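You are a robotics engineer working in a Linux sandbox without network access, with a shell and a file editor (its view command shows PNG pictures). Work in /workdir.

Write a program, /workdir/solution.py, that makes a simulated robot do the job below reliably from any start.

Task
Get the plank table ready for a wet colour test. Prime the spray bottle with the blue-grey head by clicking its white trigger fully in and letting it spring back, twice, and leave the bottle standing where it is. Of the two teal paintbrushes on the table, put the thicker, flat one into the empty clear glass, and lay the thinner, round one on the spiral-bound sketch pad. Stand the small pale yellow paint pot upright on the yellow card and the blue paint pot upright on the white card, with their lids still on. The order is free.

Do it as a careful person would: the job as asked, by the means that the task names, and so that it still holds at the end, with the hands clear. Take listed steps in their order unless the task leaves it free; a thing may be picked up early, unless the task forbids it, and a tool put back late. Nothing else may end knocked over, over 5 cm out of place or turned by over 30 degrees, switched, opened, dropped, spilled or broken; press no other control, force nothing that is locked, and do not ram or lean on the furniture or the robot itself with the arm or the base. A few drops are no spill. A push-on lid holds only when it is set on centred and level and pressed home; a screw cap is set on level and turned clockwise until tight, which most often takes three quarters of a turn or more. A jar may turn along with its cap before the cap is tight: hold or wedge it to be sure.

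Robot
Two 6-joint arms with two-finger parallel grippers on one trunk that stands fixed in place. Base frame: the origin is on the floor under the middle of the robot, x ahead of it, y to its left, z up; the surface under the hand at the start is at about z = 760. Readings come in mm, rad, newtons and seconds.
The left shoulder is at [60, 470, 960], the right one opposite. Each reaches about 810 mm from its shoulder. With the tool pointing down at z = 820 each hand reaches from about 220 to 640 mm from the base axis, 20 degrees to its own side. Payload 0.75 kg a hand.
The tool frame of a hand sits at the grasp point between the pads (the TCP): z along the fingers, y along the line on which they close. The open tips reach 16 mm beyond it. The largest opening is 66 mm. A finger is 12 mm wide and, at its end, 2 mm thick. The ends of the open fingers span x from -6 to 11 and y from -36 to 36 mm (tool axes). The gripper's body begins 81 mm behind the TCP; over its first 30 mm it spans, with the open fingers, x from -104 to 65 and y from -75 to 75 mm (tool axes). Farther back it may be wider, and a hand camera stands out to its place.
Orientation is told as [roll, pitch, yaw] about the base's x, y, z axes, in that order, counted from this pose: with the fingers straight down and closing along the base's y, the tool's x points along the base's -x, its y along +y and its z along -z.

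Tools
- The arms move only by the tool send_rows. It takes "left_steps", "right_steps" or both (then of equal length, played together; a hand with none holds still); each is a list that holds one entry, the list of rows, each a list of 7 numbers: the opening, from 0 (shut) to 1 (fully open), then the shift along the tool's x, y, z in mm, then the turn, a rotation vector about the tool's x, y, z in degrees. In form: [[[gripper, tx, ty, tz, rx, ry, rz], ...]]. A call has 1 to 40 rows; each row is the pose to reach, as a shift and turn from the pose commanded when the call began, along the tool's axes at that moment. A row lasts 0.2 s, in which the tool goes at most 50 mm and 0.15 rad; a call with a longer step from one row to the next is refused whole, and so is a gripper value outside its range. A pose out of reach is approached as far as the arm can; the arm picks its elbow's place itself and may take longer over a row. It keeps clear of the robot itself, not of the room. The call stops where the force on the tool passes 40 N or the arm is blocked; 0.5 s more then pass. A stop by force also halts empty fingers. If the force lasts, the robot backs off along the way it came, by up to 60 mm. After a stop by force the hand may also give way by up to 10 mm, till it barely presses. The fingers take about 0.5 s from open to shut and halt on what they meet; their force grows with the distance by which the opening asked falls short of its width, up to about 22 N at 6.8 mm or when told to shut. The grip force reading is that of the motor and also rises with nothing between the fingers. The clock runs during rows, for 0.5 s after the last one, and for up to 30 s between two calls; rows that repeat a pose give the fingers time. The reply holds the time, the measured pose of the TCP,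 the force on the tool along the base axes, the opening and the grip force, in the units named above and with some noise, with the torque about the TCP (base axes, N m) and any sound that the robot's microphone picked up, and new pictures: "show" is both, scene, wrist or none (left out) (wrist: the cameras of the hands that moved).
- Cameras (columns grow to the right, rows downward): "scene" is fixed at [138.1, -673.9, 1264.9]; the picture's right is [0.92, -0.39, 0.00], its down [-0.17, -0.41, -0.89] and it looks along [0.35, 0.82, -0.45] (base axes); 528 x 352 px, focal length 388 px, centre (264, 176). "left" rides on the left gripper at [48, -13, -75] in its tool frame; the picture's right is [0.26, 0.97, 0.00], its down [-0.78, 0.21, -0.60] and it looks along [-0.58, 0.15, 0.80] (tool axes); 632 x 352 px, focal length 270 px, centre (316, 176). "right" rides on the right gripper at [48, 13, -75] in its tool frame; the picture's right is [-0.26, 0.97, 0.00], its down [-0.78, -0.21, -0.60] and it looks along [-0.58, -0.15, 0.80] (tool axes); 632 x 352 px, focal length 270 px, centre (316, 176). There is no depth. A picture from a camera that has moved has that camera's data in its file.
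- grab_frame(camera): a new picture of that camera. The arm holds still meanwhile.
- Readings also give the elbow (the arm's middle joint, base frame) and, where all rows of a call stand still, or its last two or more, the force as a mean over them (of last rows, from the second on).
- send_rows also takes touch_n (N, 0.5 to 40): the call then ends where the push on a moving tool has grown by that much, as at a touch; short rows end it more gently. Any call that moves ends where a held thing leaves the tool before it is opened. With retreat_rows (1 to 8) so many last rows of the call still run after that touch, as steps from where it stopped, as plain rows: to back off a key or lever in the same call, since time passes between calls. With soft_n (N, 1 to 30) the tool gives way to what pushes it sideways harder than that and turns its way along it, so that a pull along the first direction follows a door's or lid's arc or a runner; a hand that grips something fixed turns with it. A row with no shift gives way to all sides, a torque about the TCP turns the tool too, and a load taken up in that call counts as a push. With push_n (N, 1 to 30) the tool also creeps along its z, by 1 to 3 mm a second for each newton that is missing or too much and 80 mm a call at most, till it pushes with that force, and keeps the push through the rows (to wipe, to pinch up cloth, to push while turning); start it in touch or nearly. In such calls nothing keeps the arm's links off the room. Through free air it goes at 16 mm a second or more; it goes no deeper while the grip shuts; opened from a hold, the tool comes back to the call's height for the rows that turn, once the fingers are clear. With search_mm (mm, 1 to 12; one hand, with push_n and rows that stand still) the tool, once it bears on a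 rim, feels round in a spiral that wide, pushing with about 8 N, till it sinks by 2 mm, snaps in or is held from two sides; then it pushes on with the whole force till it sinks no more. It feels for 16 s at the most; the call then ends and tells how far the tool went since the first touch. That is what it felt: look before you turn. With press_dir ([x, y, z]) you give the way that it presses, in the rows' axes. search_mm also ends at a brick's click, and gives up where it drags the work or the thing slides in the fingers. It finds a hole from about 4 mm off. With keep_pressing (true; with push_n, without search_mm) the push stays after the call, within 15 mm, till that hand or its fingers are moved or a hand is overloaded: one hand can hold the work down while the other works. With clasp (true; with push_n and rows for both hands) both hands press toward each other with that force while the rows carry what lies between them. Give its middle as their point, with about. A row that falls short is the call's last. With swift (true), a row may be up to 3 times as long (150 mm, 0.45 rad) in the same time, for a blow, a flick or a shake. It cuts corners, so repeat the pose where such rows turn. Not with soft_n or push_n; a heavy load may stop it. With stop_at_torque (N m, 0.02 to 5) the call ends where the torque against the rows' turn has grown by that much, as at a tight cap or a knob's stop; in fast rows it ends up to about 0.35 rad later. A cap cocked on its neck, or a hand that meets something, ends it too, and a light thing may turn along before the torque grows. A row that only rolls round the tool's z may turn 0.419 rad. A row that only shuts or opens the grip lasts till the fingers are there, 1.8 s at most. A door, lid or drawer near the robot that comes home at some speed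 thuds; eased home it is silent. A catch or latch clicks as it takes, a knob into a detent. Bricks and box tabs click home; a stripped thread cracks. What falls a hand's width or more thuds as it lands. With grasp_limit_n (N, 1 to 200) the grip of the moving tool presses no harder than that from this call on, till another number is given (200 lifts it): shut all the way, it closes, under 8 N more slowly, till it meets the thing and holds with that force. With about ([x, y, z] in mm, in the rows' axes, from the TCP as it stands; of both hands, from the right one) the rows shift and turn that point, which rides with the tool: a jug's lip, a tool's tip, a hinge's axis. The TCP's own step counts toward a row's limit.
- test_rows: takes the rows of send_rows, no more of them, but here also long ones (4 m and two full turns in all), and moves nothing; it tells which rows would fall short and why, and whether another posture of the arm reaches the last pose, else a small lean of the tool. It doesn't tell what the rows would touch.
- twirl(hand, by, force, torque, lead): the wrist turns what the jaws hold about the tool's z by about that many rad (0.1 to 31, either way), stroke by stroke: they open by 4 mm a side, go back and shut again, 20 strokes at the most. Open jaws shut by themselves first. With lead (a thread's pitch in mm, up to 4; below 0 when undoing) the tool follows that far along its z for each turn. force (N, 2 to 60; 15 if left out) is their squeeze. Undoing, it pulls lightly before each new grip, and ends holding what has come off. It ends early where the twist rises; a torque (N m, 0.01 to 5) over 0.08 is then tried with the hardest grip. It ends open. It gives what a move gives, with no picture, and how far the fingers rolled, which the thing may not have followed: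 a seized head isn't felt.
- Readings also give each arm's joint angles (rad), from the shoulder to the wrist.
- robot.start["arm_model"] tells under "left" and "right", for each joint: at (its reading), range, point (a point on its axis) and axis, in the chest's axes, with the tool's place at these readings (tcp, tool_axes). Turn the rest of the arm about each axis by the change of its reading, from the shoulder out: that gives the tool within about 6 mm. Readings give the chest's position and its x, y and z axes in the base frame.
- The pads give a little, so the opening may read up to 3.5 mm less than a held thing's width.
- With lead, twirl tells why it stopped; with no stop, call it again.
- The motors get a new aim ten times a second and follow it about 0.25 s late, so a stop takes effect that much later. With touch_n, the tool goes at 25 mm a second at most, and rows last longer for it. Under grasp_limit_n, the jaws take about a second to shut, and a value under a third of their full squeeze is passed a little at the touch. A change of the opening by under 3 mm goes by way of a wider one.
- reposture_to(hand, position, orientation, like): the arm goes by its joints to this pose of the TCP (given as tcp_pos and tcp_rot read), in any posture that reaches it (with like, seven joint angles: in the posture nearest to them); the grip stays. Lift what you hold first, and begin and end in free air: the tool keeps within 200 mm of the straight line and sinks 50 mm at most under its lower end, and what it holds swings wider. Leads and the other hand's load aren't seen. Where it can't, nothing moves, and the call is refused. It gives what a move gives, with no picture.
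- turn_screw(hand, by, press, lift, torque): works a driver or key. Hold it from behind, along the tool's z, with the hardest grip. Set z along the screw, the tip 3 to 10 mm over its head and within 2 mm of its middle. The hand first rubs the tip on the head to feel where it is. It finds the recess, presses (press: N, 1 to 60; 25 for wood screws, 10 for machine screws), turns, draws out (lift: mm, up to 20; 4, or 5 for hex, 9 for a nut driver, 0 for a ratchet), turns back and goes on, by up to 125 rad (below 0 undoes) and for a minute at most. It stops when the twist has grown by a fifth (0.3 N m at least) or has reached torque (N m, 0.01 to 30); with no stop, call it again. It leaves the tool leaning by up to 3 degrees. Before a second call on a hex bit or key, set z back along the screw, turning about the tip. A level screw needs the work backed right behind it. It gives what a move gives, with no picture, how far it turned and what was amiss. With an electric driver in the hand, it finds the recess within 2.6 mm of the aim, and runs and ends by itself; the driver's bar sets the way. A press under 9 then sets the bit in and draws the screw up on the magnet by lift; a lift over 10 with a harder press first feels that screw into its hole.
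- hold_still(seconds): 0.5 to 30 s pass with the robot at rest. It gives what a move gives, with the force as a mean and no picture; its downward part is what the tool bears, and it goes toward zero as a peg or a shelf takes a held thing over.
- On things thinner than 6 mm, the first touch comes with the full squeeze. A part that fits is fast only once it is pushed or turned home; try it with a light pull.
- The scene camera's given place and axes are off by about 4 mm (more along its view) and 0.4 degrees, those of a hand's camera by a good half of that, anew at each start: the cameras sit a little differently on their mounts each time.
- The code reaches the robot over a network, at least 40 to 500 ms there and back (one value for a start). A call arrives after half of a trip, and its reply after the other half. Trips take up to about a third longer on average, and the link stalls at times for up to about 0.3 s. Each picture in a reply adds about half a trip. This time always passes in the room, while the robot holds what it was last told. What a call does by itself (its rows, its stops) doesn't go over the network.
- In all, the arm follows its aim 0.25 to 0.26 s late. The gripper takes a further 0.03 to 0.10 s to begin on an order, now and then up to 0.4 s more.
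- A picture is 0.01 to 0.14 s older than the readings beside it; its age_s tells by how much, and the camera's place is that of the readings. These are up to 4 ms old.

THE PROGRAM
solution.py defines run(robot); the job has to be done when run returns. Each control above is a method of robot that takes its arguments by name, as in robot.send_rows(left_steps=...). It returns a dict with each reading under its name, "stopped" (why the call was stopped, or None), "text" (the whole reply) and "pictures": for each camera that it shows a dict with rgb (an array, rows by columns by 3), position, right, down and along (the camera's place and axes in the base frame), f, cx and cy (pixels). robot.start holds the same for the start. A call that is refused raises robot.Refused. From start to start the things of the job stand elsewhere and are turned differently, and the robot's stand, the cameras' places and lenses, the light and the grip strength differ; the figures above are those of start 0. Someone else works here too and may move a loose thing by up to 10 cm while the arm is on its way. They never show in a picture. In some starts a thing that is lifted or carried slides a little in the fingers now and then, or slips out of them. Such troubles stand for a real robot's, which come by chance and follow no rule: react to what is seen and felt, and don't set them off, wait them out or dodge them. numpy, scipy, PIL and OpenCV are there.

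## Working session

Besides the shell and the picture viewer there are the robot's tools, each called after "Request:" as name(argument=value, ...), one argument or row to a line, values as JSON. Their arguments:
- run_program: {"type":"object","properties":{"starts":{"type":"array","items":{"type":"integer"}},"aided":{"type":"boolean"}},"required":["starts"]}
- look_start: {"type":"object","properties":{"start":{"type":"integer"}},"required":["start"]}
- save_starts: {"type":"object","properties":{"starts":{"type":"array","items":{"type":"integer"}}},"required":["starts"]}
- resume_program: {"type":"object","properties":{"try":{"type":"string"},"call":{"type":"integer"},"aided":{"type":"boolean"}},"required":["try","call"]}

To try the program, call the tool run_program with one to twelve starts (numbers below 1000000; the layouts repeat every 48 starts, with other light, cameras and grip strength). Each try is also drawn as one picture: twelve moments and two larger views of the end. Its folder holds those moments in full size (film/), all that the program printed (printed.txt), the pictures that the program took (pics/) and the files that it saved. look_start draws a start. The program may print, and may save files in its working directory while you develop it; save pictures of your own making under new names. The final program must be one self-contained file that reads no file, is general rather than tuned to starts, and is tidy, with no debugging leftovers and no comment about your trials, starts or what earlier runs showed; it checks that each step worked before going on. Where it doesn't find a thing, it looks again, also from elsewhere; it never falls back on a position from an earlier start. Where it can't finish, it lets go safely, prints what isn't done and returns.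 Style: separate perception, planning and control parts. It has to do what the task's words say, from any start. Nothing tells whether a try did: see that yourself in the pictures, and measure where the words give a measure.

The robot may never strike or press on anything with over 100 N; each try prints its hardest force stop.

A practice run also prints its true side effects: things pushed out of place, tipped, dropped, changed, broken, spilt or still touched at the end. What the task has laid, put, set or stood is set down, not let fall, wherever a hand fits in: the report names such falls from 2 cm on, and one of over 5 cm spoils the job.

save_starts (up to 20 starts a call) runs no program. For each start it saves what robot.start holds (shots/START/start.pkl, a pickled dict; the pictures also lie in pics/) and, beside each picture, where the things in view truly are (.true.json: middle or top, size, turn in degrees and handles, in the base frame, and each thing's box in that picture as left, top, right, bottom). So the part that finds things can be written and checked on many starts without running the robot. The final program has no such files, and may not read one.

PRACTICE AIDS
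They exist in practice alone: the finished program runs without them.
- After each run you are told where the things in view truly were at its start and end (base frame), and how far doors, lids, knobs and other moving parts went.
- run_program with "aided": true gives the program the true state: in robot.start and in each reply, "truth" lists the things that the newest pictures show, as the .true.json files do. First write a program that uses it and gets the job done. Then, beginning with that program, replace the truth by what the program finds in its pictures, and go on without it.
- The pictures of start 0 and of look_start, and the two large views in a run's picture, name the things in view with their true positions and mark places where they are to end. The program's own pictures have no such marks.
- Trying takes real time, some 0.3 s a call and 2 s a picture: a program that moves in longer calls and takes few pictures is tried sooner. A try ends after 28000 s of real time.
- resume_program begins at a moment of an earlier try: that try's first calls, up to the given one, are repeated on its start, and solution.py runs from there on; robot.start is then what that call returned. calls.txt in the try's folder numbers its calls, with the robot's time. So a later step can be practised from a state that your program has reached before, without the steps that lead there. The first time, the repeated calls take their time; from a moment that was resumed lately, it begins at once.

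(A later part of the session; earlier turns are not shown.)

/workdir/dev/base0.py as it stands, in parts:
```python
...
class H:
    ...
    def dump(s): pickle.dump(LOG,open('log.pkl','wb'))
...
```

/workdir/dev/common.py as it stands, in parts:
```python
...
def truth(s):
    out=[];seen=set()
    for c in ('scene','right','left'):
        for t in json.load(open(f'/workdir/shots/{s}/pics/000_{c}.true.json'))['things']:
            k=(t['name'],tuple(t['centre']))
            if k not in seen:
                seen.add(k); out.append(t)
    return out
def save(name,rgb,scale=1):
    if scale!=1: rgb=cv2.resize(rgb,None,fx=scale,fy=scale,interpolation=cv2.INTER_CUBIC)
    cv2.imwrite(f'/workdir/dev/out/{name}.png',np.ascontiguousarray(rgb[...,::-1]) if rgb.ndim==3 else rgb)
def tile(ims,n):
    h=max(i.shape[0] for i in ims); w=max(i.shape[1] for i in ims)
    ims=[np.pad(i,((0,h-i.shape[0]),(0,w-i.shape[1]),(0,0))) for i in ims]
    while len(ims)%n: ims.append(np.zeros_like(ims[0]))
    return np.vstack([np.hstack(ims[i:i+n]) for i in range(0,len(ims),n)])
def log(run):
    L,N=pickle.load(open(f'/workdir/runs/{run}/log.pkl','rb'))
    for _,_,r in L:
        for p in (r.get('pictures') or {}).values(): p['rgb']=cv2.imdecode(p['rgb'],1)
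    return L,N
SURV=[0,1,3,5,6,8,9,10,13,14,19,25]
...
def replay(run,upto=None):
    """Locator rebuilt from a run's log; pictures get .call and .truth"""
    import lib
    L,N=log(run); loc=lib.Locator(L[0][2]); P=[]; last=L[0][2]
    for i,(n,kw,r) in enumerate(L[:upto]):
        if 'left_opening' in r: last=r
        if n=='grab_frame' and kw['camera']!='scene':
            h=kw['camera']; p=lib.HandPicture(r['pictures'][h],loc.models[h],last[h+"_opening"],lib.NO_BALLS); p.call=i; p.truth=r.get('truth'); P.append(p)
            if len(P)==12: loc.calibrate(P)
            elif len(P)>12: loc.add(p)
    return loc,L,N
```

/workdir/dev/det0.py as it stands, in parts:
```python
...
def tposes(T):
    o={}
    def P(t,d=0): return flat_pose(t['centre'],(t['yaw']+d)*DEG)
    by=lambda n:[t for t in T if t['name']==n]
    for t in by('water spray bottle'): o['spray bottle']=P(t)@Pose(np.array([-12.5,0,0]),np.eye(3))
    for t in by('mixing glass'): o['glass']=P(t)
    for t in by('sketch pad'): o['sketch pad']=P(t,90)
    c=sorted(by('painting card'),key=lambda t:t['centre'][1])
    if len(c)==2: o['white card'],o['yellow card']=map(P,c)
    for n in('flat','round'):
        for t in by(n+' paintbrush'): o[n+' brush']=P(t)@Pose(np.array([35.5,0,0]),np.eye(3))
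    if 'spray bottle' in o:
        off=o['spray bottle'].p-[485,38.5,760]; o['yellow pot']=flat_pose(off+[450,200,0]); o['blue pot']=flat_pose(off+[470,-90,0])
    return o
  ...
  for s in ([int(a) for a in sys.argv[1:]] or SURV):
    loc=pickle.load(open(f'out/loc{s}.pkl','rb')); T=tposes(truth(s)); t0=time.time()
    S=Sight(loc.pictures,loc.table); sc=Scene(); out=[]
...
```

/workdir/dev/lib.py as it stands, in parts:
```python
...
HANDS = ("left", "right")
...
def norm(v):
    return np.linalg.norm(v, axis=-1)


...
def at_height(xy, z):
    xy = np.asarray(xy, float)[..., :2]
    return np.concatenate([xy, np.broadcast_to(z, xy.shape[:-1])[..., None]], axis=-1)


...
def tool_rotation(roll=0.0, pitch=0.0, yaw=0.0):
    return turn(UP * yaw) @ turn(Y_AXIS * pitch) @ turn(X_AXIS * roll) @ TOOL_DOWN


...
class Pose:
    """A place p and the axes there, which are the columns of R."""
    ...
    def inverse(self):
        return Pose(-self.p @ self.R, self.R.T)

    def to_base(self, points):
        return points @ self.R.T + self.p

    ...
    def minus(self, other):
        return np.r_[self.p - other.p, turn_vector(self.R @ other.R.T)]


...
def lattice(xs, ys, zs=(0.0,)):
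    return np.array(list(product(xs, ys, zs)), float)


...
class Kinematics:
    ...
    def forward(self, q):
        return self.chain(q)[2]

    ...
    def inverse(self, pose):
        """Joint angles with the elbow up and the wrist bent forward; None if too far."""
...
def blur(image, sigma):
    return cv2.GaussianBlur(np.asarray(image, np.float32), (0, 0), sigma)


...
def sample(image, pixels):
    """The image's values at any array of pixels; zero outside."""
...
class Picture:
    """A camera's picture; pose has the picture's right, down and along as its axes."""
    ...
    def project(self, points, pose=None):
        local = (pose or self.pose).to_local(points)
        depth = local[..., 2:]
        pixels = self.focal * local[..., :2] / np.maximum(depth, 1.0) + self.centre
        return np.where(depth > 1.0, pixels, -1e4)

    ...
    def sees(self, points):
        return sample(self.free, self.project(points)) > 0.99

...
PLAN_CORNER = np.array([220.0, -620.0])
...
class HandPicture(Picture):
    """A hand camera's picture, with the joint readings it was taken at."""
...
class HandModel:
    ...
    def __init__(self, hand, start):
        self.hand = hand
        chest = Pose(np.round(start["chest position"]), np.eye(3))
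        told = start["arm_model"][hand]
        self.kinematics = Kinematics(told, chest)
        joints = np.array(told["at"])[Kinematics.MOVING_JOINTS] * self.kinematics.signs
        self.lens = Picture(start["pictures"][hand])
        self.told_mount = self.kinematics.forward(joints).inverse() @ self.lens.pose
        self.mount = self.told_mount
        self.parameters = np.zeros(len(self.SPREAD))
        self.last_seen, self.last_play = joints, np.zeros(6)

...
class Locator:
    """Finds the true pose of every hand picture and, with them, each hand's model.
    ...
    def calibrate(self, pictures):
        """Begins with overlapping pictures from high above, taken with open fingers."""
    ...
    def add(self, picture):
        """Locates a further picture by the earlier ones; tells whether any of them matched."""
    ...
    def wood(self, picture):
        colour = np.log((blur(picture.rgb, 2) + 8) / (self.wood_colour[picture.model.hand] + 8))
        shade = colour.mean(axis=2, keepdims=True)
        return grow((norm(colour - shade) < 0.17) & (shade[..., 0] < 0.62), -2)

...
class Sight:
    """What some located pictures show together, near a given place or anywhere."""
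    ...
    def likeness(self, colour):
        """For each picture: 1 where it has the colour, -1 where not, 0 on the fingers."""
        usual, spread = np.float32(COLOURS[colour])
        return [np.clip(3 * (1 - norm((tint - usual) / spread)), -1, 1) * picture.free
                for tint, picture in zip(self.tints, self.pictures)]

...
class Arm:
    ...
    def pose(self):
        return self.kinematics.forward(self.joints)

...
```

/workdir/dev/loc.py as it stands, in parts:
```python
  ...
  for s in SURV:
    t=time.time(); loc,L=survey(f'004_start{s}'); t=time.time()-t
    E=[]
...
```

View /workdir/runs/007_start8/film.png

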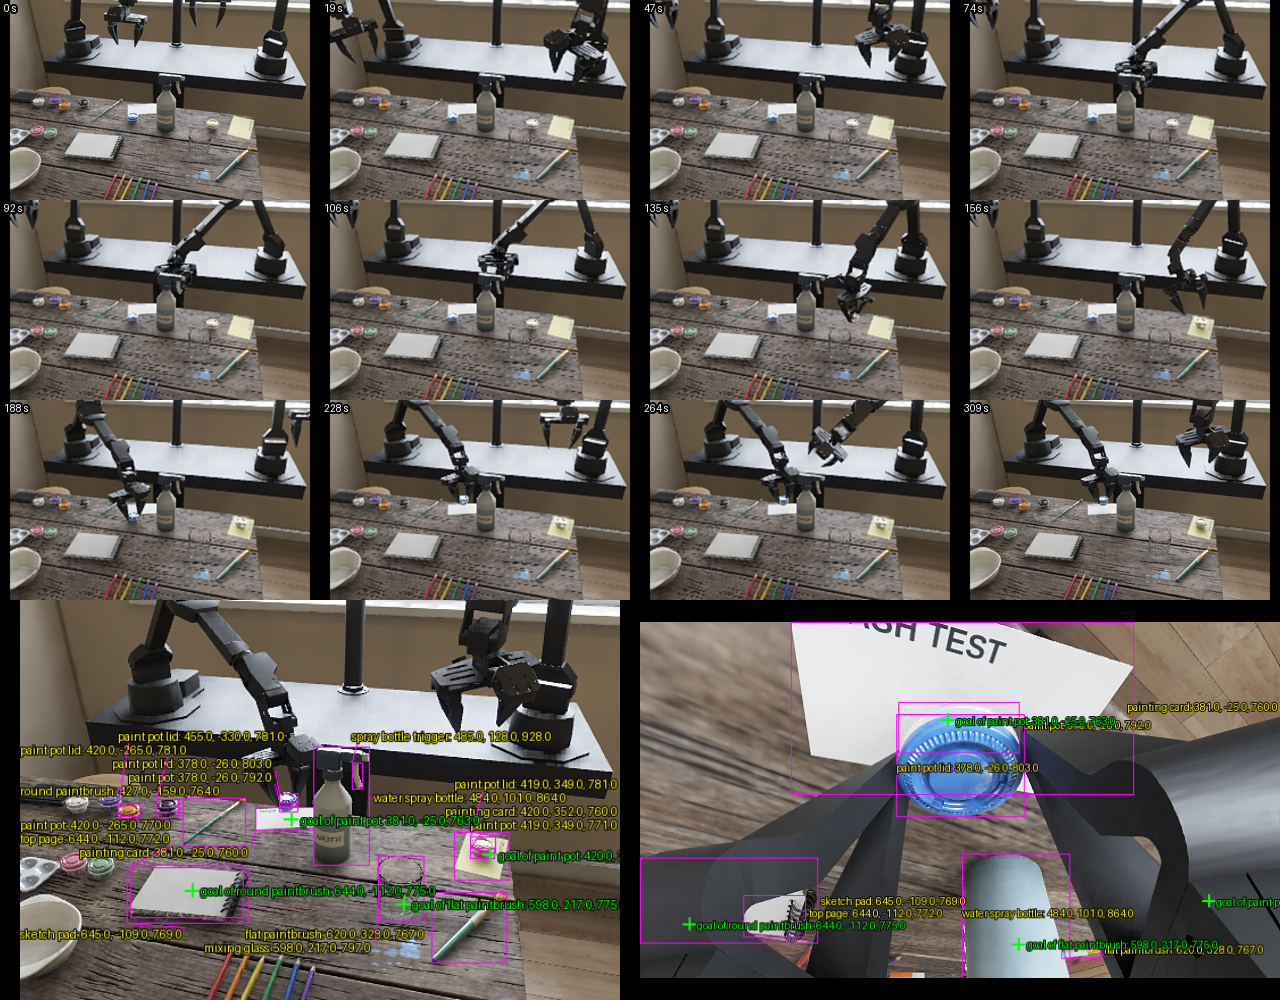

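```bash
cd /workdir/dev; cat >> common.py <<'E'
def replay(run,upto=None):
    """Locator rebuilt from a run's log (cached); pictures get .call and .truth"""
    import lib,os
    L,N=log(run); f=f'/workdir/dev/out/rp_{run}.pkl'
    if os.path.exists(f): return pickle.load(open(f,'rb')),L,N
    loc=lib.Locator(L[0][2]); P=[]
    for i,_,h,op,load in [n for n in N if n[1]=='shot']:
        r=L[i][2]; p=lib.HandPicture(r['pictures'][h],loc.models[h],op,load); p.call=i; p.truth=r.get('truth'); P.append(p)
        if len(P)==12: loc.calibrate(P)
        elif len(P)>12: loc.add(p)
    for p in loc.pictures: p.grain=p.has_grain=None
    pickle.dump(loc,open(f,'wb')); return loc,L,N
def shot(loc,call): return [p for p in loc.pictures if p.call==call][0]
E
grep 'move' ../runs/007_start8/printed.txt | sed -n '13,42p' | cut -c1-110; python3 - <<'E'
from lib import *
from common import *
loc,L,N=replay('007_start8')
for i in range(34,50):
    r=L[i][2]; print(i,L[i][0],{k:v for k,v in r.items() if k in('left_opening','left_grasp_force','stopped') or 'sound' in k or 'hear' in k}, [(t.get('now')) for t in r.get('truth',[]) if 'trigger' in t['name']])
print(L[35][2].keys()); print(L[36][2]['text'][:300])
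ims=[shot(loc,c).rgb for c in (33,37,41)]
p=shot(loc,84); S=Sight([p],loc.table); w=S.likeness('white')[0]
print(S.tints[0][50,330],S.tints[0][50,60],p.rgb[50,330],p.rgb[50,60])
ims+=[p.rgb,np.uint8(np.dstack([w]*3)*127+128),shot(loc,87).rgb]
save('a',tile(ims,3),.75)
E
```

```text
[21]   move right [ 340.2 -520.8 1055. ] err [ 0.2 -0.8  5. ] open 65.9
[22]   move left [422.4 103.8 998.3] err [-2.8 -1.4  3.2] open 65.9
[23]   found spray bottle (array([482.5,  87.8, 760. ]), 90, 'moved', array([ 1.2, -0.5,  0. ]))
[26]   move left [414.4 102.4 934.9] err [ 0.5  2.1 -1.4] open 65.9
[27]   found spray bottle (array([482.8,  89.2, 760. ]), 91, 'moved', array([0.2, 1.5, 0. ]))
[28]   move left [447.5 102.3 925.6] err [-1.4 -0.8 -2.1] open 65.9
[29]   found spray bottle (array([482.8,  89.5, 760. ]), 90, 'moved', array([0. , 0.2, 0. ]))
[30]   move left [463.2 104.9 926.1] err [0.6 0.7 1.7] open 65.9
[31]   move left [463.  104.5 923. ] err [ 0.4  0.3 -1.4] open 65.9
[32]   move left [472.  104.7 917.9] err [-0.3  0.  -4.1] open 65.9
[50]   move left [413.5 103.  937.8] err [-0.6  0.9  1.4] open 66.0
[51]   move left [ 429.9   78.5 1064.7] err [0.2 2.1 2.2] open 66.0
[52]   found spray bottle (array([479.8,  89.6, 760. ]), 88, 'moved', array([-3. ,  0.1,  0. ]))
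[54]   move left [446.7 247.8 849.8] err [-0.1  0.9  0.3] open 66.0
[55]   found yellow pot (array([447., 252., 760.]), 0, 'moved', array([-1.,  3.,  0.]))
[56]   move left [446.7 249.7 814. ] err [ 0.9 -0.2  0.5] open 66.0
[57]   found yellow pot (array([448., 252., 760.]), 0, 'moved', array([1., 0., 0.]))
[58]   move left [447.2 248.9 782.8] err [ 0.4 -1.  -1.7] open 66.0
[59]   move left [446.6 251.2 779.6] err [-0.2  1.4  0.1] open 66.0
[61]   move left [446.  250.1 807.8] err [-0.8  0.3 -3.7] open 39.1
[62]   move left [418.8 349.4 813. ] err [ 0.3 -0.4  2. ] open 39.1
[64]   move left [418.8 350.6 786.6] err [0.3 0.8 1.6] open 39.1
[65]   move left [418.4 349.6 779.9] err [-0.1 -0.2  1.8] open 39.0
[67]   move left [418.2 350.4 850.4] err [-0.4  0.8  0.5] open 65.9
[69]   move left [437.1 307.6 844.5] err [-1.8  1.8 -1.4] open 65.9
[70]   found yellow card (array([417.5, 354. , 760. ]), 170, 'moved', array([-1.2,  2.8,  0. ]))
[70]   found yellow pot (array([417., 348., 760.]), 0, 'moved', array([-1.8, -3.2,  0. ]))
[73]   move left [ 339.6  519.5 1052.4] err [-0.4 -0.5  2.4] open 65.9
[75]   move right [456.8 -53.7 848. ] err [-0.7 -2.3 -0.4] open 65.9
[76]   found blue pot (array([467., -40., 760.]), 0, 'moved', array([0., 2., 0.]))
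34 send_rows {'stopped': None, 'left_opening': 62.1, 'left_grasp_force': 3.4} [-0.0]
35 send_rows {'stopped': None, 'left_opening': 49.6, 'left_grasp_force': 15.8, 'heard': 'click'} [20.0]
36 send_rows {'stopped': None, 'left_opening': 49.2, 'left_grasp_force': 26.2} [20.0]
37 grab_frame {'stopped': None} [20.0]
38 send_rows {'stopped': None, 'left_opening': 50.6, 'left_grasp_force': 13.3} [18.0]
39 send_rows {'stopped': None, 'left_opening': 61.8, 'left_grasp_force': 2.7} [-0.0]
40 send_rows {'stopped': None, 'left_opening': 65.5, 'left_grasp_force': 0.3} [-0.0]
41 grab_frame {'stopped': None} [-0.0]
42 send_rows {'stopped': None, 'left_opening': 61.7, 'left_grasp_force': 2.7} [-0.0]
43 send_rows {'stopped': None, 'left_opening': 49.5, 'left_grasp_force': 21.4, 'heard': 'click'} [20.0]
44 send_rows {'stopped': None, 'left_opening': 49.4, 'left_grasp_force': 26.5} [20.0]
45 grab_frame {'stopped': None} [20.0]
46 send_rows {'stopped': None, 'left_opening': 50.5, 'left_grasp_force': 12.1} [17.5]
47 send_rows {'stopped': None, 'left_opening': 61.3, 'left_grasp_force': 4.0} [0.4]
48 send_rows {'stopped': None, 'left_opening': 66.0, 'left_grasp_force': 0.2} [-0.0]
49 grab_frame {'stopped': None} [-0.0]
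dict_keys(['stopped', 'text', 'time_s', 'left_tcp_pos', 'left_tcp_rot', 'left_force', 'left_wrist_torque', 'left_opening', 'left_grasp_force', 'left_joint angles', 'left_elbow', 'right_tcp_pos', 'right_tcp_rot', 'right_force', 'right_wrist_torque', 'right_opening', 'right_grasp_force', 'right_joint angles', 'right_elbow', "left joints allow a turn about the tool's z of", 'chest position', 'chest axes', 'heard', 'truth', 'pictures'])
time_s: 83.0
left_tcp_pos: [473.4, 108.8, 913.1]
left_tcp_rot: [-0.538, 1.257, 2.66]
left_force: [-7.0, 14.7, 1.5]
left_mean force: [-7.47, 14.66, 1.27]
left_wrist_torque: [0.0, 0.12, -0.32]
left_opening: 49.2
left_grasp_force: 26.2
left_joint angles: [1.038, 0.604, 0.0, 1.726, -1.684, 1.059, -1.009
[-0.   0.   0.6] [ 0.1 -0.2 -0. ] [224 222 219] [138 120 101]
```

View /workdir/dev/out/a.png

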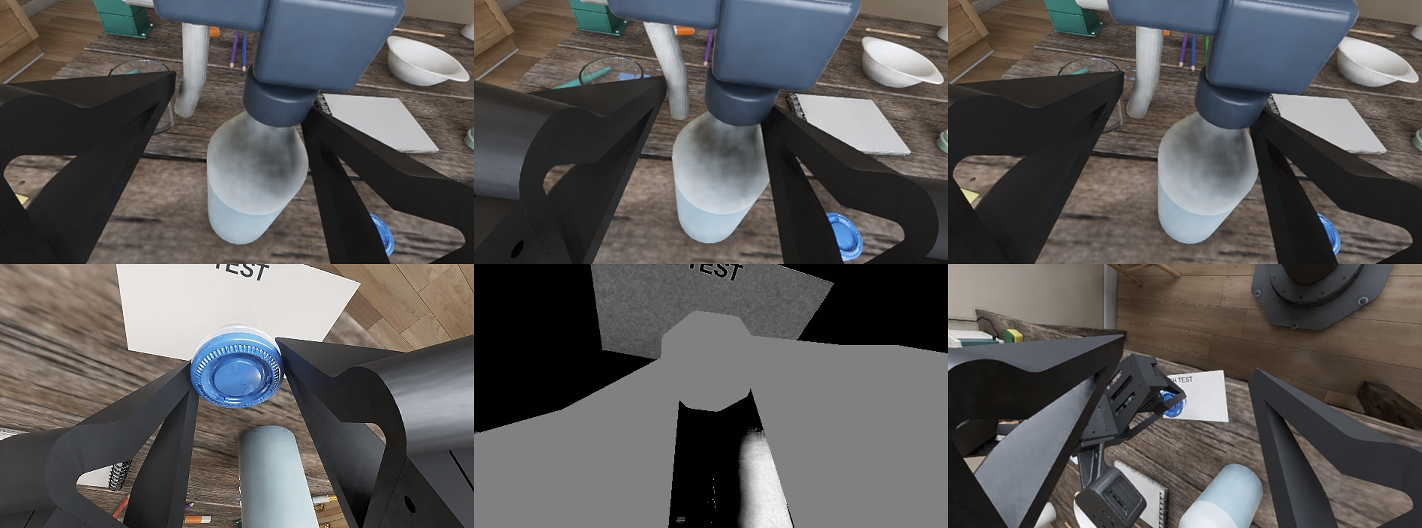

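```bash
cd /workdir/dev; cat > col2.py <<'E'
from det0 import *
np.set_printoptions(precision=2)
def feat(c): c=np.log(np.asarray(c,float)+4); return np.stack([c[...,0]-c[...,1],c[...,2]-c[...,1],c.mean(-1)],-1)
loc,L,N=replay('007_start8'); T=tposes(truth(8))
g0=at_height(np.argwhere(loc.table[::5,::5])*5+PLAN_CORNER,760)
for p in loc.pictures:
    if p.call>100: break
    pts=np.vstack([T['white card'].to_base(lattice((-40,-20,0,20,40),(-20,0,20))),T['sketch pad'].to_base(lattice((-40,0,40),(-30,0,30),[12]))]); pts=pts[p.sees(pts)]
    if len(pts)<4: continue
    c=feat(sample(blur(p.rgb,1),p.project(pts))); w=np.median(c[c[:,2]>=np.median(c[:,2])],0)
    g=g0[p.sees(g0)]; a=np.median(feat(sample(p.rgb,p.project(g))),0)
    g=g[(sample(loc.wood(p),p.project(g))>.9)]; b=np.median(feat(sample(p.rgb,p.project(g))),0)
    n=norm(g-p.pose.p)<450; d=np.median(feat(sample(p.rgb,p.project(g[n]))),0)
    fing=np.median(feat(p.rgb[~p.free][::50]),0)
    print(p.call,p.model.hand[0],'white',w,'-all',w-a,'-wood',w-b,'-near',w-d,len(g),n.sum())
E
python3 col2.py
```

```text
7 l white [-0.    0.01  5.36] -all [-0.1   0.09  0.79] -wood [-0.12  0.11  0.86] -near [-0.12  0.11  0.8 ] 4189 1810
8 r white [ 0.01 -0.01  5.37] -all [-0.11  0.09  0.76] -wood [-0.11  0.1   0.81] -near [-0.1   0.08  0.73] 6354 2556
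14 r white [ 0.01 -0.01  5.28] -all [-0.12  0.11  0.75] -wood [-0.12  0.11  0.77] -near [-0.11  0.1   0.73] 4838 2698
16 l white [-0.    0.01  5.39] -all [-0.11  0.1   0.87] -wood [-0.12  0.11  0.89] -near [-0.12  0.11  0.84] 5432 2891
17 r white [ 0.01 -0.01  5.44] -all [-0.1   0.09  0.76] -wood [-0.11  0.1   0.82] -near [-0.11  0.1   0.78] 5961 3469
23 l white [-0.    0.02  5.4 ] -all [-0.11  0.09  0.86] -wood [-0.12  0.1   0.9 ] -near [-0.1   0.09  0.81] 5738 2568
27 l white [0.   0.01 5.32] -all [-0.1   0.08  0.74] -wood [-0.12  0.1   0.81] -near [-0.11  0.09  0.73] 5100 1959
29 l white [0.   0.01 5.35] -all [-0.09  0.07  0.74] -wood [-0.11  0.1   0.8 ] -near [-0.1   0.09  0.7 ] 4315 2041
33 l white [0.   0.01 5.28] -all [-0.02  0.03  0.75] -wood [-0.11  0.1   0.8 ] -near [-0.1   0.09  0.73] 3518 1977
37 l white [0.   0.01 5.34] -all [-0.01  0.02  0.76] -wood [-0.11  0.1   0.81] -near [-0.1   0.08  0.73] 3193 1556
41 l white [0.   0.01 5.28] -all [-0.02  0.03  0.75] -wood [-0.11  0.1   0.79] -near [-0.1   0.09  0.72] 3510 1996
45 l white [0.   0.01 5.3 ] -all [-0.01  0.02  0.76] -wood [-0.11  0.1   0.81] -near [-0.1   0.08  0.72] 3297 1603
49 l white [0.   0.01 5.28] -all [-0.02  0.04  0.75] -wood [-0.11  0.1   0.79] -near [-0.1   0.09  0.73] 3484 1950
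52 l white [-0.    0.02  5.45] -all [-0.11  0.1   0.86] -wood [-0.12  0.11  0.9 ] -near [-0.11  0.09  0.76] 6130 1922
55 l white [-0.    0.02  5.4 ] -all [-0.09  0.08  0.72] -wood [-0.1   0.09  0.79] -near [-0.1   0.09  0.8 ] 2088 2020
57 l white [-0.    0.01  5.54] -all [-0.09  0.07  0.73] -wood [-0.1   0.08  0.79] -near [-0.1   0.08  0.79] 1572 1572
84 r white [ 0.01 -0.01  5.45] -all [0.   0.   0.61] -wood [-0.12  0.11  0.87] -near [-0.12  0.11  0.83] 1708 1200
87 l white [-0.    0.01  5.4 ] -all [ 0.   -0.01  1.  ] -wood [-0.1   0.08  0.97] -near [-0.1   0.09  0.94] 2941 1429
90 l white [-0.    0.02  5.41] -all [-0.05  0.04  0.87] -wood [-0.1   0.09  0.88] -near [-0.11  0.1   0.79] 6331 2144
93 l white [-0.    0.02  5.38] -all [-0.11  0.1   0.87] -wood [-0.12  0.1   0.91] -near [-0.11  0.1   0.83] 6440 3259
97 l white [-0.    0.02  5.39] -all [-0.1   0.09  0.82] -wood [-0.12  0.11  0.87] -near [-0.12  0.1   0.76] 4455 1764
```

```bash
cd /workdir/dev; cat > creep.py <<'E'
from det0 import *
loc,L,N=replay('007_start8')
K={h:loc.models[h].kinematics for h in HANDS}
def q(r,h): return K[h].inverse(Pose(np.array(r[h+'_tcp_pos']),tool_rotation(*r[h+'_tcp_rot'])))
# idle right arm from call 83 on
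r0=L[83][2]
for i in range(84,100):
    r=L[i][2]
    if 'time_s' in r: print(i,round(r['time_s']-r0['time_s'],1),np.array(r['right_tcp_pos'])-r0['right_tcp_pos'],(q(r,'right')-q(r0,'right'))*1000)
for p in loc.pictures[12:24]:
    r=L[p.call-1][2]; h=p.model.hand; print(p.call,(p.joints-q(r,h))*1000, 'dt next', round(L[p.call+1][2].get('time_s',0)-r['time_s'],1), len(L[p.call+1][1].get(h+'_steps',[[]])[0]))
for i in range(26,48):
    r=L[i][2]
    if 'time_s' in r: print(i,r['time_s'],r['left_tcp_pos'],np.round(q(r,'left')*1000).astype(int),r['left_force'])
E
python3 creep.py
```

```text
85 6.2 [-0.6 -0.8 -1.8] [ 0.7  1.5  3.3 -2.4 -1.7  2.2]
86 8.3 [-0.8 -0.9 -2.3] [ 0.9  1.7  4.8 -2.4 -3.4  2.4]
88 14.5 [-1.3 -1.  -3.4] [ 1.5  3.5  5.3 -2.3 -3.7  3. ]
89 17.9 [-1.4 -1.  -3.9] [ 1.6  5.2  3.5 -2.1 -1.7  3. ]
91 24.6 [-1.8 -1.2 -4.6] [ 1.9  6.2  3.9 -1.9 -1.1  3.3]
92 27.2 [-1.8 -1.2 -4.9] [ 1.9  6.7  4.1 -1.9 -1.7  3.2]
94 32.5 [-1.8 -1.3 -5.4] [ 1.8  7.3  4.9 -1.8 -3.1  3.1]
96 36.2 [-1.9 -1.3 -5.7] [ 1.9  8.2  4.2 -1.8 -2.3  3.2]
98 40.0 [-2.2 -1.2 -6. ] [ 2.5  8.4  4.9 -1.9 -3.2  3.8]
23 [-0.2  1.2 -1.9 -0.4  1.5  1.5] dt next 6.5 20
27 [-1.6 -0.2  4.6  2.5  0.5 -4.5] dt next 4.4 12
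29 [-0.6 -2.   5.7  2.9 -1.  -3.8] dt next 4.7 9
33 [-2.1  0.3  4.   1.6  2.8 -5.1] dt next 2.6 3
37 [-0.9  0.1  3.7  1.7  0.3 -3.6] dt next 2.6 2
41 [-1.3 -0.4  5.1  3.   1.5 -5.3] dt next 1.6 3
45 [-0.8 -0.2  4.1  2.5  1.  -4.8] dt next 2.6 2
49 [-0.9 -0.7  5.1  2.4  1.3 -4.7] dt next 4.6 19
52 [-2.2 -3.1  8.6  2.4 -1.6 -6.2] dt next 6.3 20
55 [-2.6 -4.4  7.4 -0.4 -5.3 -1.1] dt next 3.0 7
57 [-3.5 -3.8  8.   1.1 -6.  -1.9] dt next 4.2 12
63 [-4.  -2.8  5.3  1.4 -3.7 -3.7] dt next 3.4 9
26 64.6 [418.4, 108.9, 934.1] [-1156   502  1843  1618  1153   996] [1.1, -2.0, 5.4]
28 69.0 [448.7, 109.5, 920.6] [-1088   558  1790  1662  1097   998] [-7.6, 11.3, 4.4]
30 73.7 [464.6, 112.0, 921.0] [-1051   566  1770  1689  1064   990] [-7.2, 10.5, 3.3]
31 75.4 [464.3, 111.6, 917.9] [-1052   573  1766  1682  1063  1003] [-6.0, 13.0, 5.5]
32 77.4 [473.4, 111.9, 912.9] [-1034   597  1750  1710  1056   996] [-7.0, 13.9, 4.7]
34 80.0 [474.1, 111.6, 913.4] [-1034   599  1745  1707  1058   992] [-6.8, 9.9, 1.9]
35 82.0 [473.5, 108.9, 913.2] [-1039   604  1728  1686  1061  1007] [-8.3, 15.3, 1.1]
36 83.0 [473.4, 108.8, 913.1] [-1039   604  1728  1685  1061  1006] [-7.0, 14.7, 1.5]
38 85.6 [473.3, 108.8, 912.8] [-1039   605  1726  1679  1060  1012] [-1.1, -0.3, 0.6]
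39 87.9 [472.2, 112.0, 914.2] [-1038   594  1746  1694  1061   999] [7.0, -14.8, -2.2]
40 90.2 [472.1, 112.2, 914.0] [-1037   593  1747  1694  1059  1002] [-1.2, 1.3, -0.2]
42 91.8 [472.1, 112.1, 914.0] [-1037   594  1746  1693  1060  1003] [-0.5, -0.5, -0.3]
43 93.9 [472.7, 108.3, 913.9] [-1040   602  1729  1684  1059  1005] [-7.4, 15.3, 2.5]
44 94.9 [472.9, 107.9, 913.4] [-1041   604  1726  1683  1060  1005] [-9.2, 14.7, 1.2]
46 97.5 [472.9, 107.8, 913.0] [-1041   605  1724  1678  1060  1010] [-1.2, 1.4, -0.2]
47 99.8 [472.7, 112.7, 915.9] [-1035   589  1751  1702  1059   998] [7.1, -15.4, -3.0]
```

```bash
cd /workdir/dev; cat > mount0.py <<'E'
from det0 import *
np.set_printoptions(precision=2)
loc,L,N=replay('007_start8')
def tcp(r,h): return Pose(np.array(r[h+'_tcp_pos']),tool_rotation(*r[h+'_tcp_rot']))
st=L[0][2]
for h in HANDS:
    m=loc.models[h]; print(h,'told',m.told_mount.p,'start',(tcp(st,h).inverse()@Picture(st['pictures'][h]).pose).minus(m.told_mount)*[1,1,1,1e3,1e3,1e3], st['arm_model'][h]['tcp'], st[h+'_tcp_pos'], st['arm_model'][h]['at'],st[h+'_joint angles'])
for p in loc.pictures[:26:2]:
    h=p.model.hand; r=[x[2] for x in L[:p.call] if 'time_s' in x[2]][-1]
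    print(p.call,h,(tcp(r,h).inverse()@Picture(L[p.call][2]['pictures'][h]).pose).minus(p.model.told_mount)*[1,1,1,1e3,1e3,1e3])
E
python3 mount0.py
```

```text
left told [ 48.74 -12.4  -75.33] start [-0.11  0.03  0.03  1.22  0.89  1.15] [299.8, 189.2, 131.1] [299.7, 189.3, 1091.2] [0.86429, 0.0473, 0.0, 1.41023, -0.00035, 1.69663, 0.86307] [0.864, 0.047, 0.0, 1.41, 0.0, 1.696, 0.862]
right told [ 48.06  12.68 -75.03] start [ 0.01 -0.09  0.01 -0.57  1.6   0.36] [340.5, -94.3, 60.1] [340.5, -94.2, 1020.2] [0.92974, 0.4002, 0.0, 1.14825, 0.0, 1.60745, 0.92607] [0.93, 0.4, 0.0, 1.148, 0.0, 1.607, 0.927]
4 left [-0.29 -0.05 -0.12 -0.21  1.35  0.05]
7 left [ 0.06 -0.4   0.29  0.08  0.17  0.21]
10 left [0.   0.32 0.29 0.21 1.09 1.43]
13 left [-0.4  -0.51 -0.25 -0.65  1.52  0.04]
16 left [-0.39 -1.06  0.05 -0.1   0.52  1.93]
19 left [-0.11  0.14  0.19 -0.8   0.05  1.47]
23 left [-0.05 -0.14  0.05 -0.14  0.97  1.8 ]
29 left [-0.68 -0.59 -0.6  -2.21  0.18  1.05]
37 left [-1.08 -0.22 -0.41 -0.79 -0.25  0.79]
45 left [-0.96 -0.38 -0.49 -0.5   0.68  0.06]
52 left [-1.43 -0.34 -0.51 -0.13  1.82 -0.1 ]
57 left [-1.42 -1.27  0.25 -1.75  0.94  2.15]
70 left [-1.71 -0.26 -0.05 -2.12  1.47  0.39]
```

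```bash
cd /workdir/dev; cat > mount0.py <<'E'
from det0 import *
np.set_printoptions(precision=1)
loc,L,N=replay('007_start8')
def tcp(r,h): return Pose(np.array(r[h+'_tcp_pos']),tool_rotation(*r[h+'_tcp_rot']))
for p in loc.pictures[10::2]:
    h=p.model.hand; r=[x[2] for x in L[:p.call] if 'time_s' in x[2]][-1]; K=p.model.kinematics
    fk=K.forward(np.array(r[h+'_joint angles'])[K.MOVING_JOINTS]*K.signs); cam=Picture(L[p.call][2]['pictures'][h]).pose@p.model.told_mount.inverse()
    print(p.call,h[0],r['time_s'],'cam-tcp',cam.p-tcp(r,h).p,'fk-tcp',fk.p-tcp(r,h).p,'cam-fk',cam.p-fk.p, r['chest position'])
print(L[57][2]['text'][:600]); print({k:v for k,v in L[57][2]['pictures']['left'].items() if k!='rgb'})
E
python3 mount0.py
```

```text
19 l 23.7 cam-tcp [ 0.   0.2 -0.2] fk-tcp [ 0.2  0.4 -0. ] cam-fk [-0.2 -0.2 -0.1] [-0.0, 0.1, 960.1]
23 l 50.4 cam-tcp [ 0.  -0.2 -0. ] fk-tcp [-0.3 -0.4 -0. ] cam-fk [0.3 0.1 0. ] [-0.0, 0.1, 960.1]
29 l 69.0 cam-tcp [-0.8  0.5 -0.4] fk-tcp [ 0.2  0.5 -0.2] cam-fk [-1.   0.  -0.3] [-0.0, 0.1, 960.1]
37 l 83.0 cam-tcp [-0.7  0.3 -0.9] fk-tcp [ 0.5 -0.2  0.5] cam-fk [-1.3  0.5 -1.4] [-0.0, 0.1, 960.1]
45 l 94.9 cam-tcp [-0.7  0.4 -0.7] fk-tcp [0.3 0.4 0.2] cam-fk [-1.  -0.  -0.9] [-0.0, 0.1, 960.1]
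52 l 111.4 cam-tcp [-1.1  0.3 -0.8] fk-tcp [ 0.7  0.2 -0.1] cam-fk [-1.8  0.1 -0.7] [-0.0, 0.1, 960.1]
57 l 123.1 cam-tcp [-1.8 -0.6 -0.3] fk-tcp [-0.   0.3 -0.3] cam-fk [-1.8 -0.9  0. ] [-0.0, 0.1, 960.1]
70 l 156.9 cam-tcp [-1.4  0.7 -0.4] fk-tcp [ 0.3 -0.3 -0.4] cam-fk [-1.6  1.1 -0. ] [-0.0, 0.1, 960.1]
78 r 179.8 cam-tcp [-0.4  0.3  0.4] fk-tcp [ 0.  -0.2  0. ] cam-fk [-0.4  0.5  0.3] [-0.0, 0.1, 960.1]
87 l 204.1 cam-tcp [-0.1 -0.5  0.4] fk-tcp [-0.  -0.1  0.1] cam-fk [-0.1 -0.4  0.2] [-0.0, 0.1, 960.1]
93 l 223.0 cam-tcp [-0.5 -0.1 -0. ] fk-tcp [-0.2 -0.4  0.2] cam-fk [-0.3  0.3 -0.2] [-0.0, 0.1, 960.1]
97 l 232.0 cam-tcp [-0.3 -0.5 -0.2] fk-tcp [-0.3 -0.4  0. ] cam-fk [ 0.  -0.  -0.2] [-0.0, 0.1, 960.1]
101 l 239.9 cam-tcp [-0.1 -0.4  0.3] fk-tcp [-0.  -0.  -0.3] cam-fk [-0.1 -0.3  0.6] [-0.0, 0.1, 960.1]
105 l 248.6 cam-tcp [-0.   0.2 -0.4] fk-tcp [ 0.  -0.3  0.1] cam-fk [-0.   0.5 -0.5] [-0.0, 0.1, 960.1]
110 l 274.2 cam-tcp [ 0.  -0.1  0.5] fk-tcp [0.4 0.4 0. ] cam-fk [-0.4 -0.6  0.5] [-0.0, 0.1, 960.1]
115 l 288.6 cam-tcp [ 0.4  0.1 -0. ] fk-tcp [0.3 0.2 0.5] cam-fk [ 0.1 -0.1 -0.5] [-0.0, 0.1, 960.1]
119 l 295.6 cam-tcp [-0.   0.  -0.1] fk-tcp [-0.3 -0.3  0.3] cam-fk [ 0.3  0.4 -0.4] [-0.0, 0.1, 960.1]
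123 l 303.4 cam-tcp [-0.2 -0.9  0.5] fk-tcp [-0.5 -0.1 -0.2] cam-fk [ 0.2 -0.8  0.7] [-0.0, 0.1, 960.1]
taken
{'position': array([459.1, 296.8, 889. ]), 'right': array([ 1. , -0.3,  0. ]), 'down': array([-0.2, -0.8,  0.6]), 'along': array([-0.2, -0.6, -0.8]), 'f': 269.5, 'cx': 316.0, 'cy': 176.0, 'age_s': 0.019}
```

```bash
cd /workdir/dev; cat > mount1.py <<'E'
from det0 import *
np.set_printoptions(precision=1)
def tcp(r,h): return Pose(np.array(r[h+'_tcp_pos']),tool_rotation(*r[h+'_tcp_rot']))
def fit(pairs):
    A=np.vstack([np.hstack([t.R,np.eye(3)]) for t,c in pairs]); b=np.concatenate([c.p-t.p for t,c in pairs])
    x=np.linalg.lstsq(A,b,rcond=None)[0]; return x[:3],x[3:],(A@x-b).std()
loc,L,N=replay('007_start8')
for h in HANDS:
    pr=[(tcp([x[2] for x in L[:p.call] if 'time_s' in x[2]][-1],h),Picture(L[p.call][2]['pictures'][h]).pose) for p in loc.pictures if p.model.hand==h]
    print(h,*fit(pr),'outline mount',loc.models[h].mount.p,'told',loc.models[h].told_mount.p)
for s in SURV:
    L,N=log(f'004_start{s}'); loc=pickle.load(open(f'out/loc{s}.pkl','rb'))
    for h in HANDS:
        pr=[(tcp(r,h),Picture(r['pictures'][h]).pose) for _,_,r in L[:7]]; m,e,sd=fit(pr); M=loc.models[h]
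        print(s,h[0],'m',m,'e',e,round(sd,2),'outline',M.mount.p,'told',M.told_mount.p,'out-m',M.mount.p-m)
E
python3 mount1.py
```

```text
left [ 47.7 -12.6 -75. ] [-0.9  0.1  0.3] 0.14844320928470472 outline mount [ 47.  -14.8 -76.7] told [ 48.7 -12.4 -75.3]
right [ 47.7  12.6 -75.1] [-0.6  0.   0.1] 0.14841260998066796 outline mount [ 46.3  12.  -78.3] told [ 48.1  12.7 -75. ]
0 l m [ 47.8 -12.5 -74.6] e [1.  0.1 0.5] 0.13 outline [ 48.6 -12.  -79.9] told [ 46.8 -12.4 -75. ] out-m [ 0.8  0.5 -5.3]
0 r m [ 47.7  12.6 -74.3] e [0.5 0.1 1. ] 0.11 outline [ 44.7  12.6 -76.1] told [ 47.1  12.6 -75.2] out-m [-3.  -0.  -1.9]
1 l m [ 47.5 -12.3 -74.9] e [-1.4 -0.5  0.5] 0.11 outline [ 46.1 -12.3 -74.3] told [ 48.9 -12.9 -75.3] out-m [-1.4  0.   0.6]
1 r m [ 47.9  12.9 -74.3] e [-0.3 -0.5  0.9] 0.11 outline [ 45.3  13.5 -77.2] told [ 48.4  12.4 -74.9] out-m [-2.7  0.6 -2.9]
3 l m [ 47.6 -12.6 -74.6] e [ 0.5 -1.1  0.7] 0.13 outline [ 48.2 -10.8 -79.2] told [ 46.9 -13.8 -75.3] out-m [ 0.7  1.9 -4.6]
3 r m [ 47.6  12.8 -74.9] e [ 0.3 -0.7  0.3] 0.13 outline [ 47.   13.4 -76. ] told [ 47.3  12.1 -75.4] out-m [-0.7  0.7 -1.1]
5 l m [ 47.7 -12.4 -75.4] e [-1.2 -0.1 -0.1] 0.12 outline [ 48.5 -12.9 -78.3] told [ 49.  -12.4 -75.1] out-m [ 0.8 -0.4 -3. ]
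5 r m [ 47.6  12.4 -75.6] e [-0.8  0.2 -0.5] 0.14 outline [ 45.9  12.2 -73.3] told [ 48.4  13.  -75.1] out-m [-1.7 -0.2  2.3]
6 l m [ 47.8 -12.3 -75.3] e [-0.7 -1.5  0.1] 0.13 outline [ 47.4 -12.9 -76.3] told [ 48.4 -13.9 -75.4] out-m [-0.4 -0.6 -1.1]
6 r m [ 47.7  12.4 -75.3] e [-0.3 -0.4 -0. ] 0.1 outline [ 46.4  13.5 -78.2] told [ 48.   12.1 -75. ] out-m [-1.3  1.1 -2.9]
8 l m [ 47.5 -13.  -74.7] e [-1.   0.6  0.7] 0.08 outline [ 47.  -14.8 -76.7] told [ 48.7 -12.4 -75.3] out-m [-0.5 -1.8 -2. ]
8 r m [ 47.7  12.9 -74.4] e [-0.5 -0.3  0.7] 0.1 outline [ 46.2  12.  -78.6] told [ 48.1  12.7 -75. ] out-m [-1.5 -0.9 -4.2]
9 l m [ 47.7 -12.8 -74.8] e [ 0.8 -0.8  0.6] 0.12 outline [ 43.6 -13.6 -76.6] told [ 46.9 -13.7 -75.4] out-m [-4.  -0.9 -1.8]
9 r m [ 47.7  12.6 -74.6] e [ 0.5 -0.3  0.7] 0.11 outline [ 50.   13.1 -80. ] told [ 47.   12.2 -75.1] out-m [ 2.4  0.6 -5.4]
10 l m [ 47.5 -12.5 -75.6] e [ 0.5 -1.  -0.3] 0.13 outline [ 51.4 -13.2 -78.9] told [ 47.1 -13.4 -75.3] out-m [ 4.  -0.8 -3.3]
10 r m [ 47.9  12.4 -75.3] e [ 0.6 -0.3 -0.1] 0.15 outline [ 47.   12.2 -77.5] told [ 47.3  12.4 -75. ] out-m [-0.9 -0.2 -2.3]
13 l m [ 47.8 -12.3 -75.1] e [1.3 0.3 0.4] 0.15 outline [ 44.4 -13.5 -72.9] told [ 46.7 -12.  -75.4] out-m [-3.4 -1.2  2.2]
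13 r m [ 47.8  12.6 -74.5] e [0.7 0.3 0.8] 0.13 outline [ 47.4  12.6 -73.8] told [ 46.9  12.8 -75.2] out-m [-0.4  0.   0.6]
14 l m [ 47.5 -12.6 -75.3] e [0.9 0.5 0.2] 0.15 outline [ 45.6 -13.8 -77. ] told [ 46.6 -12.1 -75.5] out-m [-1.9 -1.2 -1.7]
14 r m [ 47.7  12.7 -75. ] e [0.7 0.1 0.3] 0.14 outline [ 47.   12.7 -72.7] told [ 47.1  13.  -75.1] out-m [-0.7 -0.   2.3]
19 l m [ 47.7 -12.9 -74.1] e [-0.9  0.8  1.1] 0.13 outline [ 46.8 -14.5 -75.3] told [ 48.6 -12.  -75.1] out-m [-1.  -1.6 -1.2]
19 r m [ 47.4  12.3 -76. ] e [-0.9  0.6 -0.8] 0.12 outline [ 47.8  13.1 -72.9] told [ 48.3  12.9 -75.2] out-m [0.4 0.8 3.1]
25 l m [ 47.6 -12.4 -74.9] e [0.8 0.4 0.4] 0.17 outline [ 48.  -11.7 -77.1] told [ 46.7 -12.  -75.5] out-m [ 0.4  0.6 -2.2]
25 r m [ 47.5  12.7 -75.1] e [ 0.3  0.3 -0. ] 0.12 outline [ 47.6  13.  -78.9] told [ 47.2  13.2 -75. ] out-m [ 0.2  0.2 -3.8]
```

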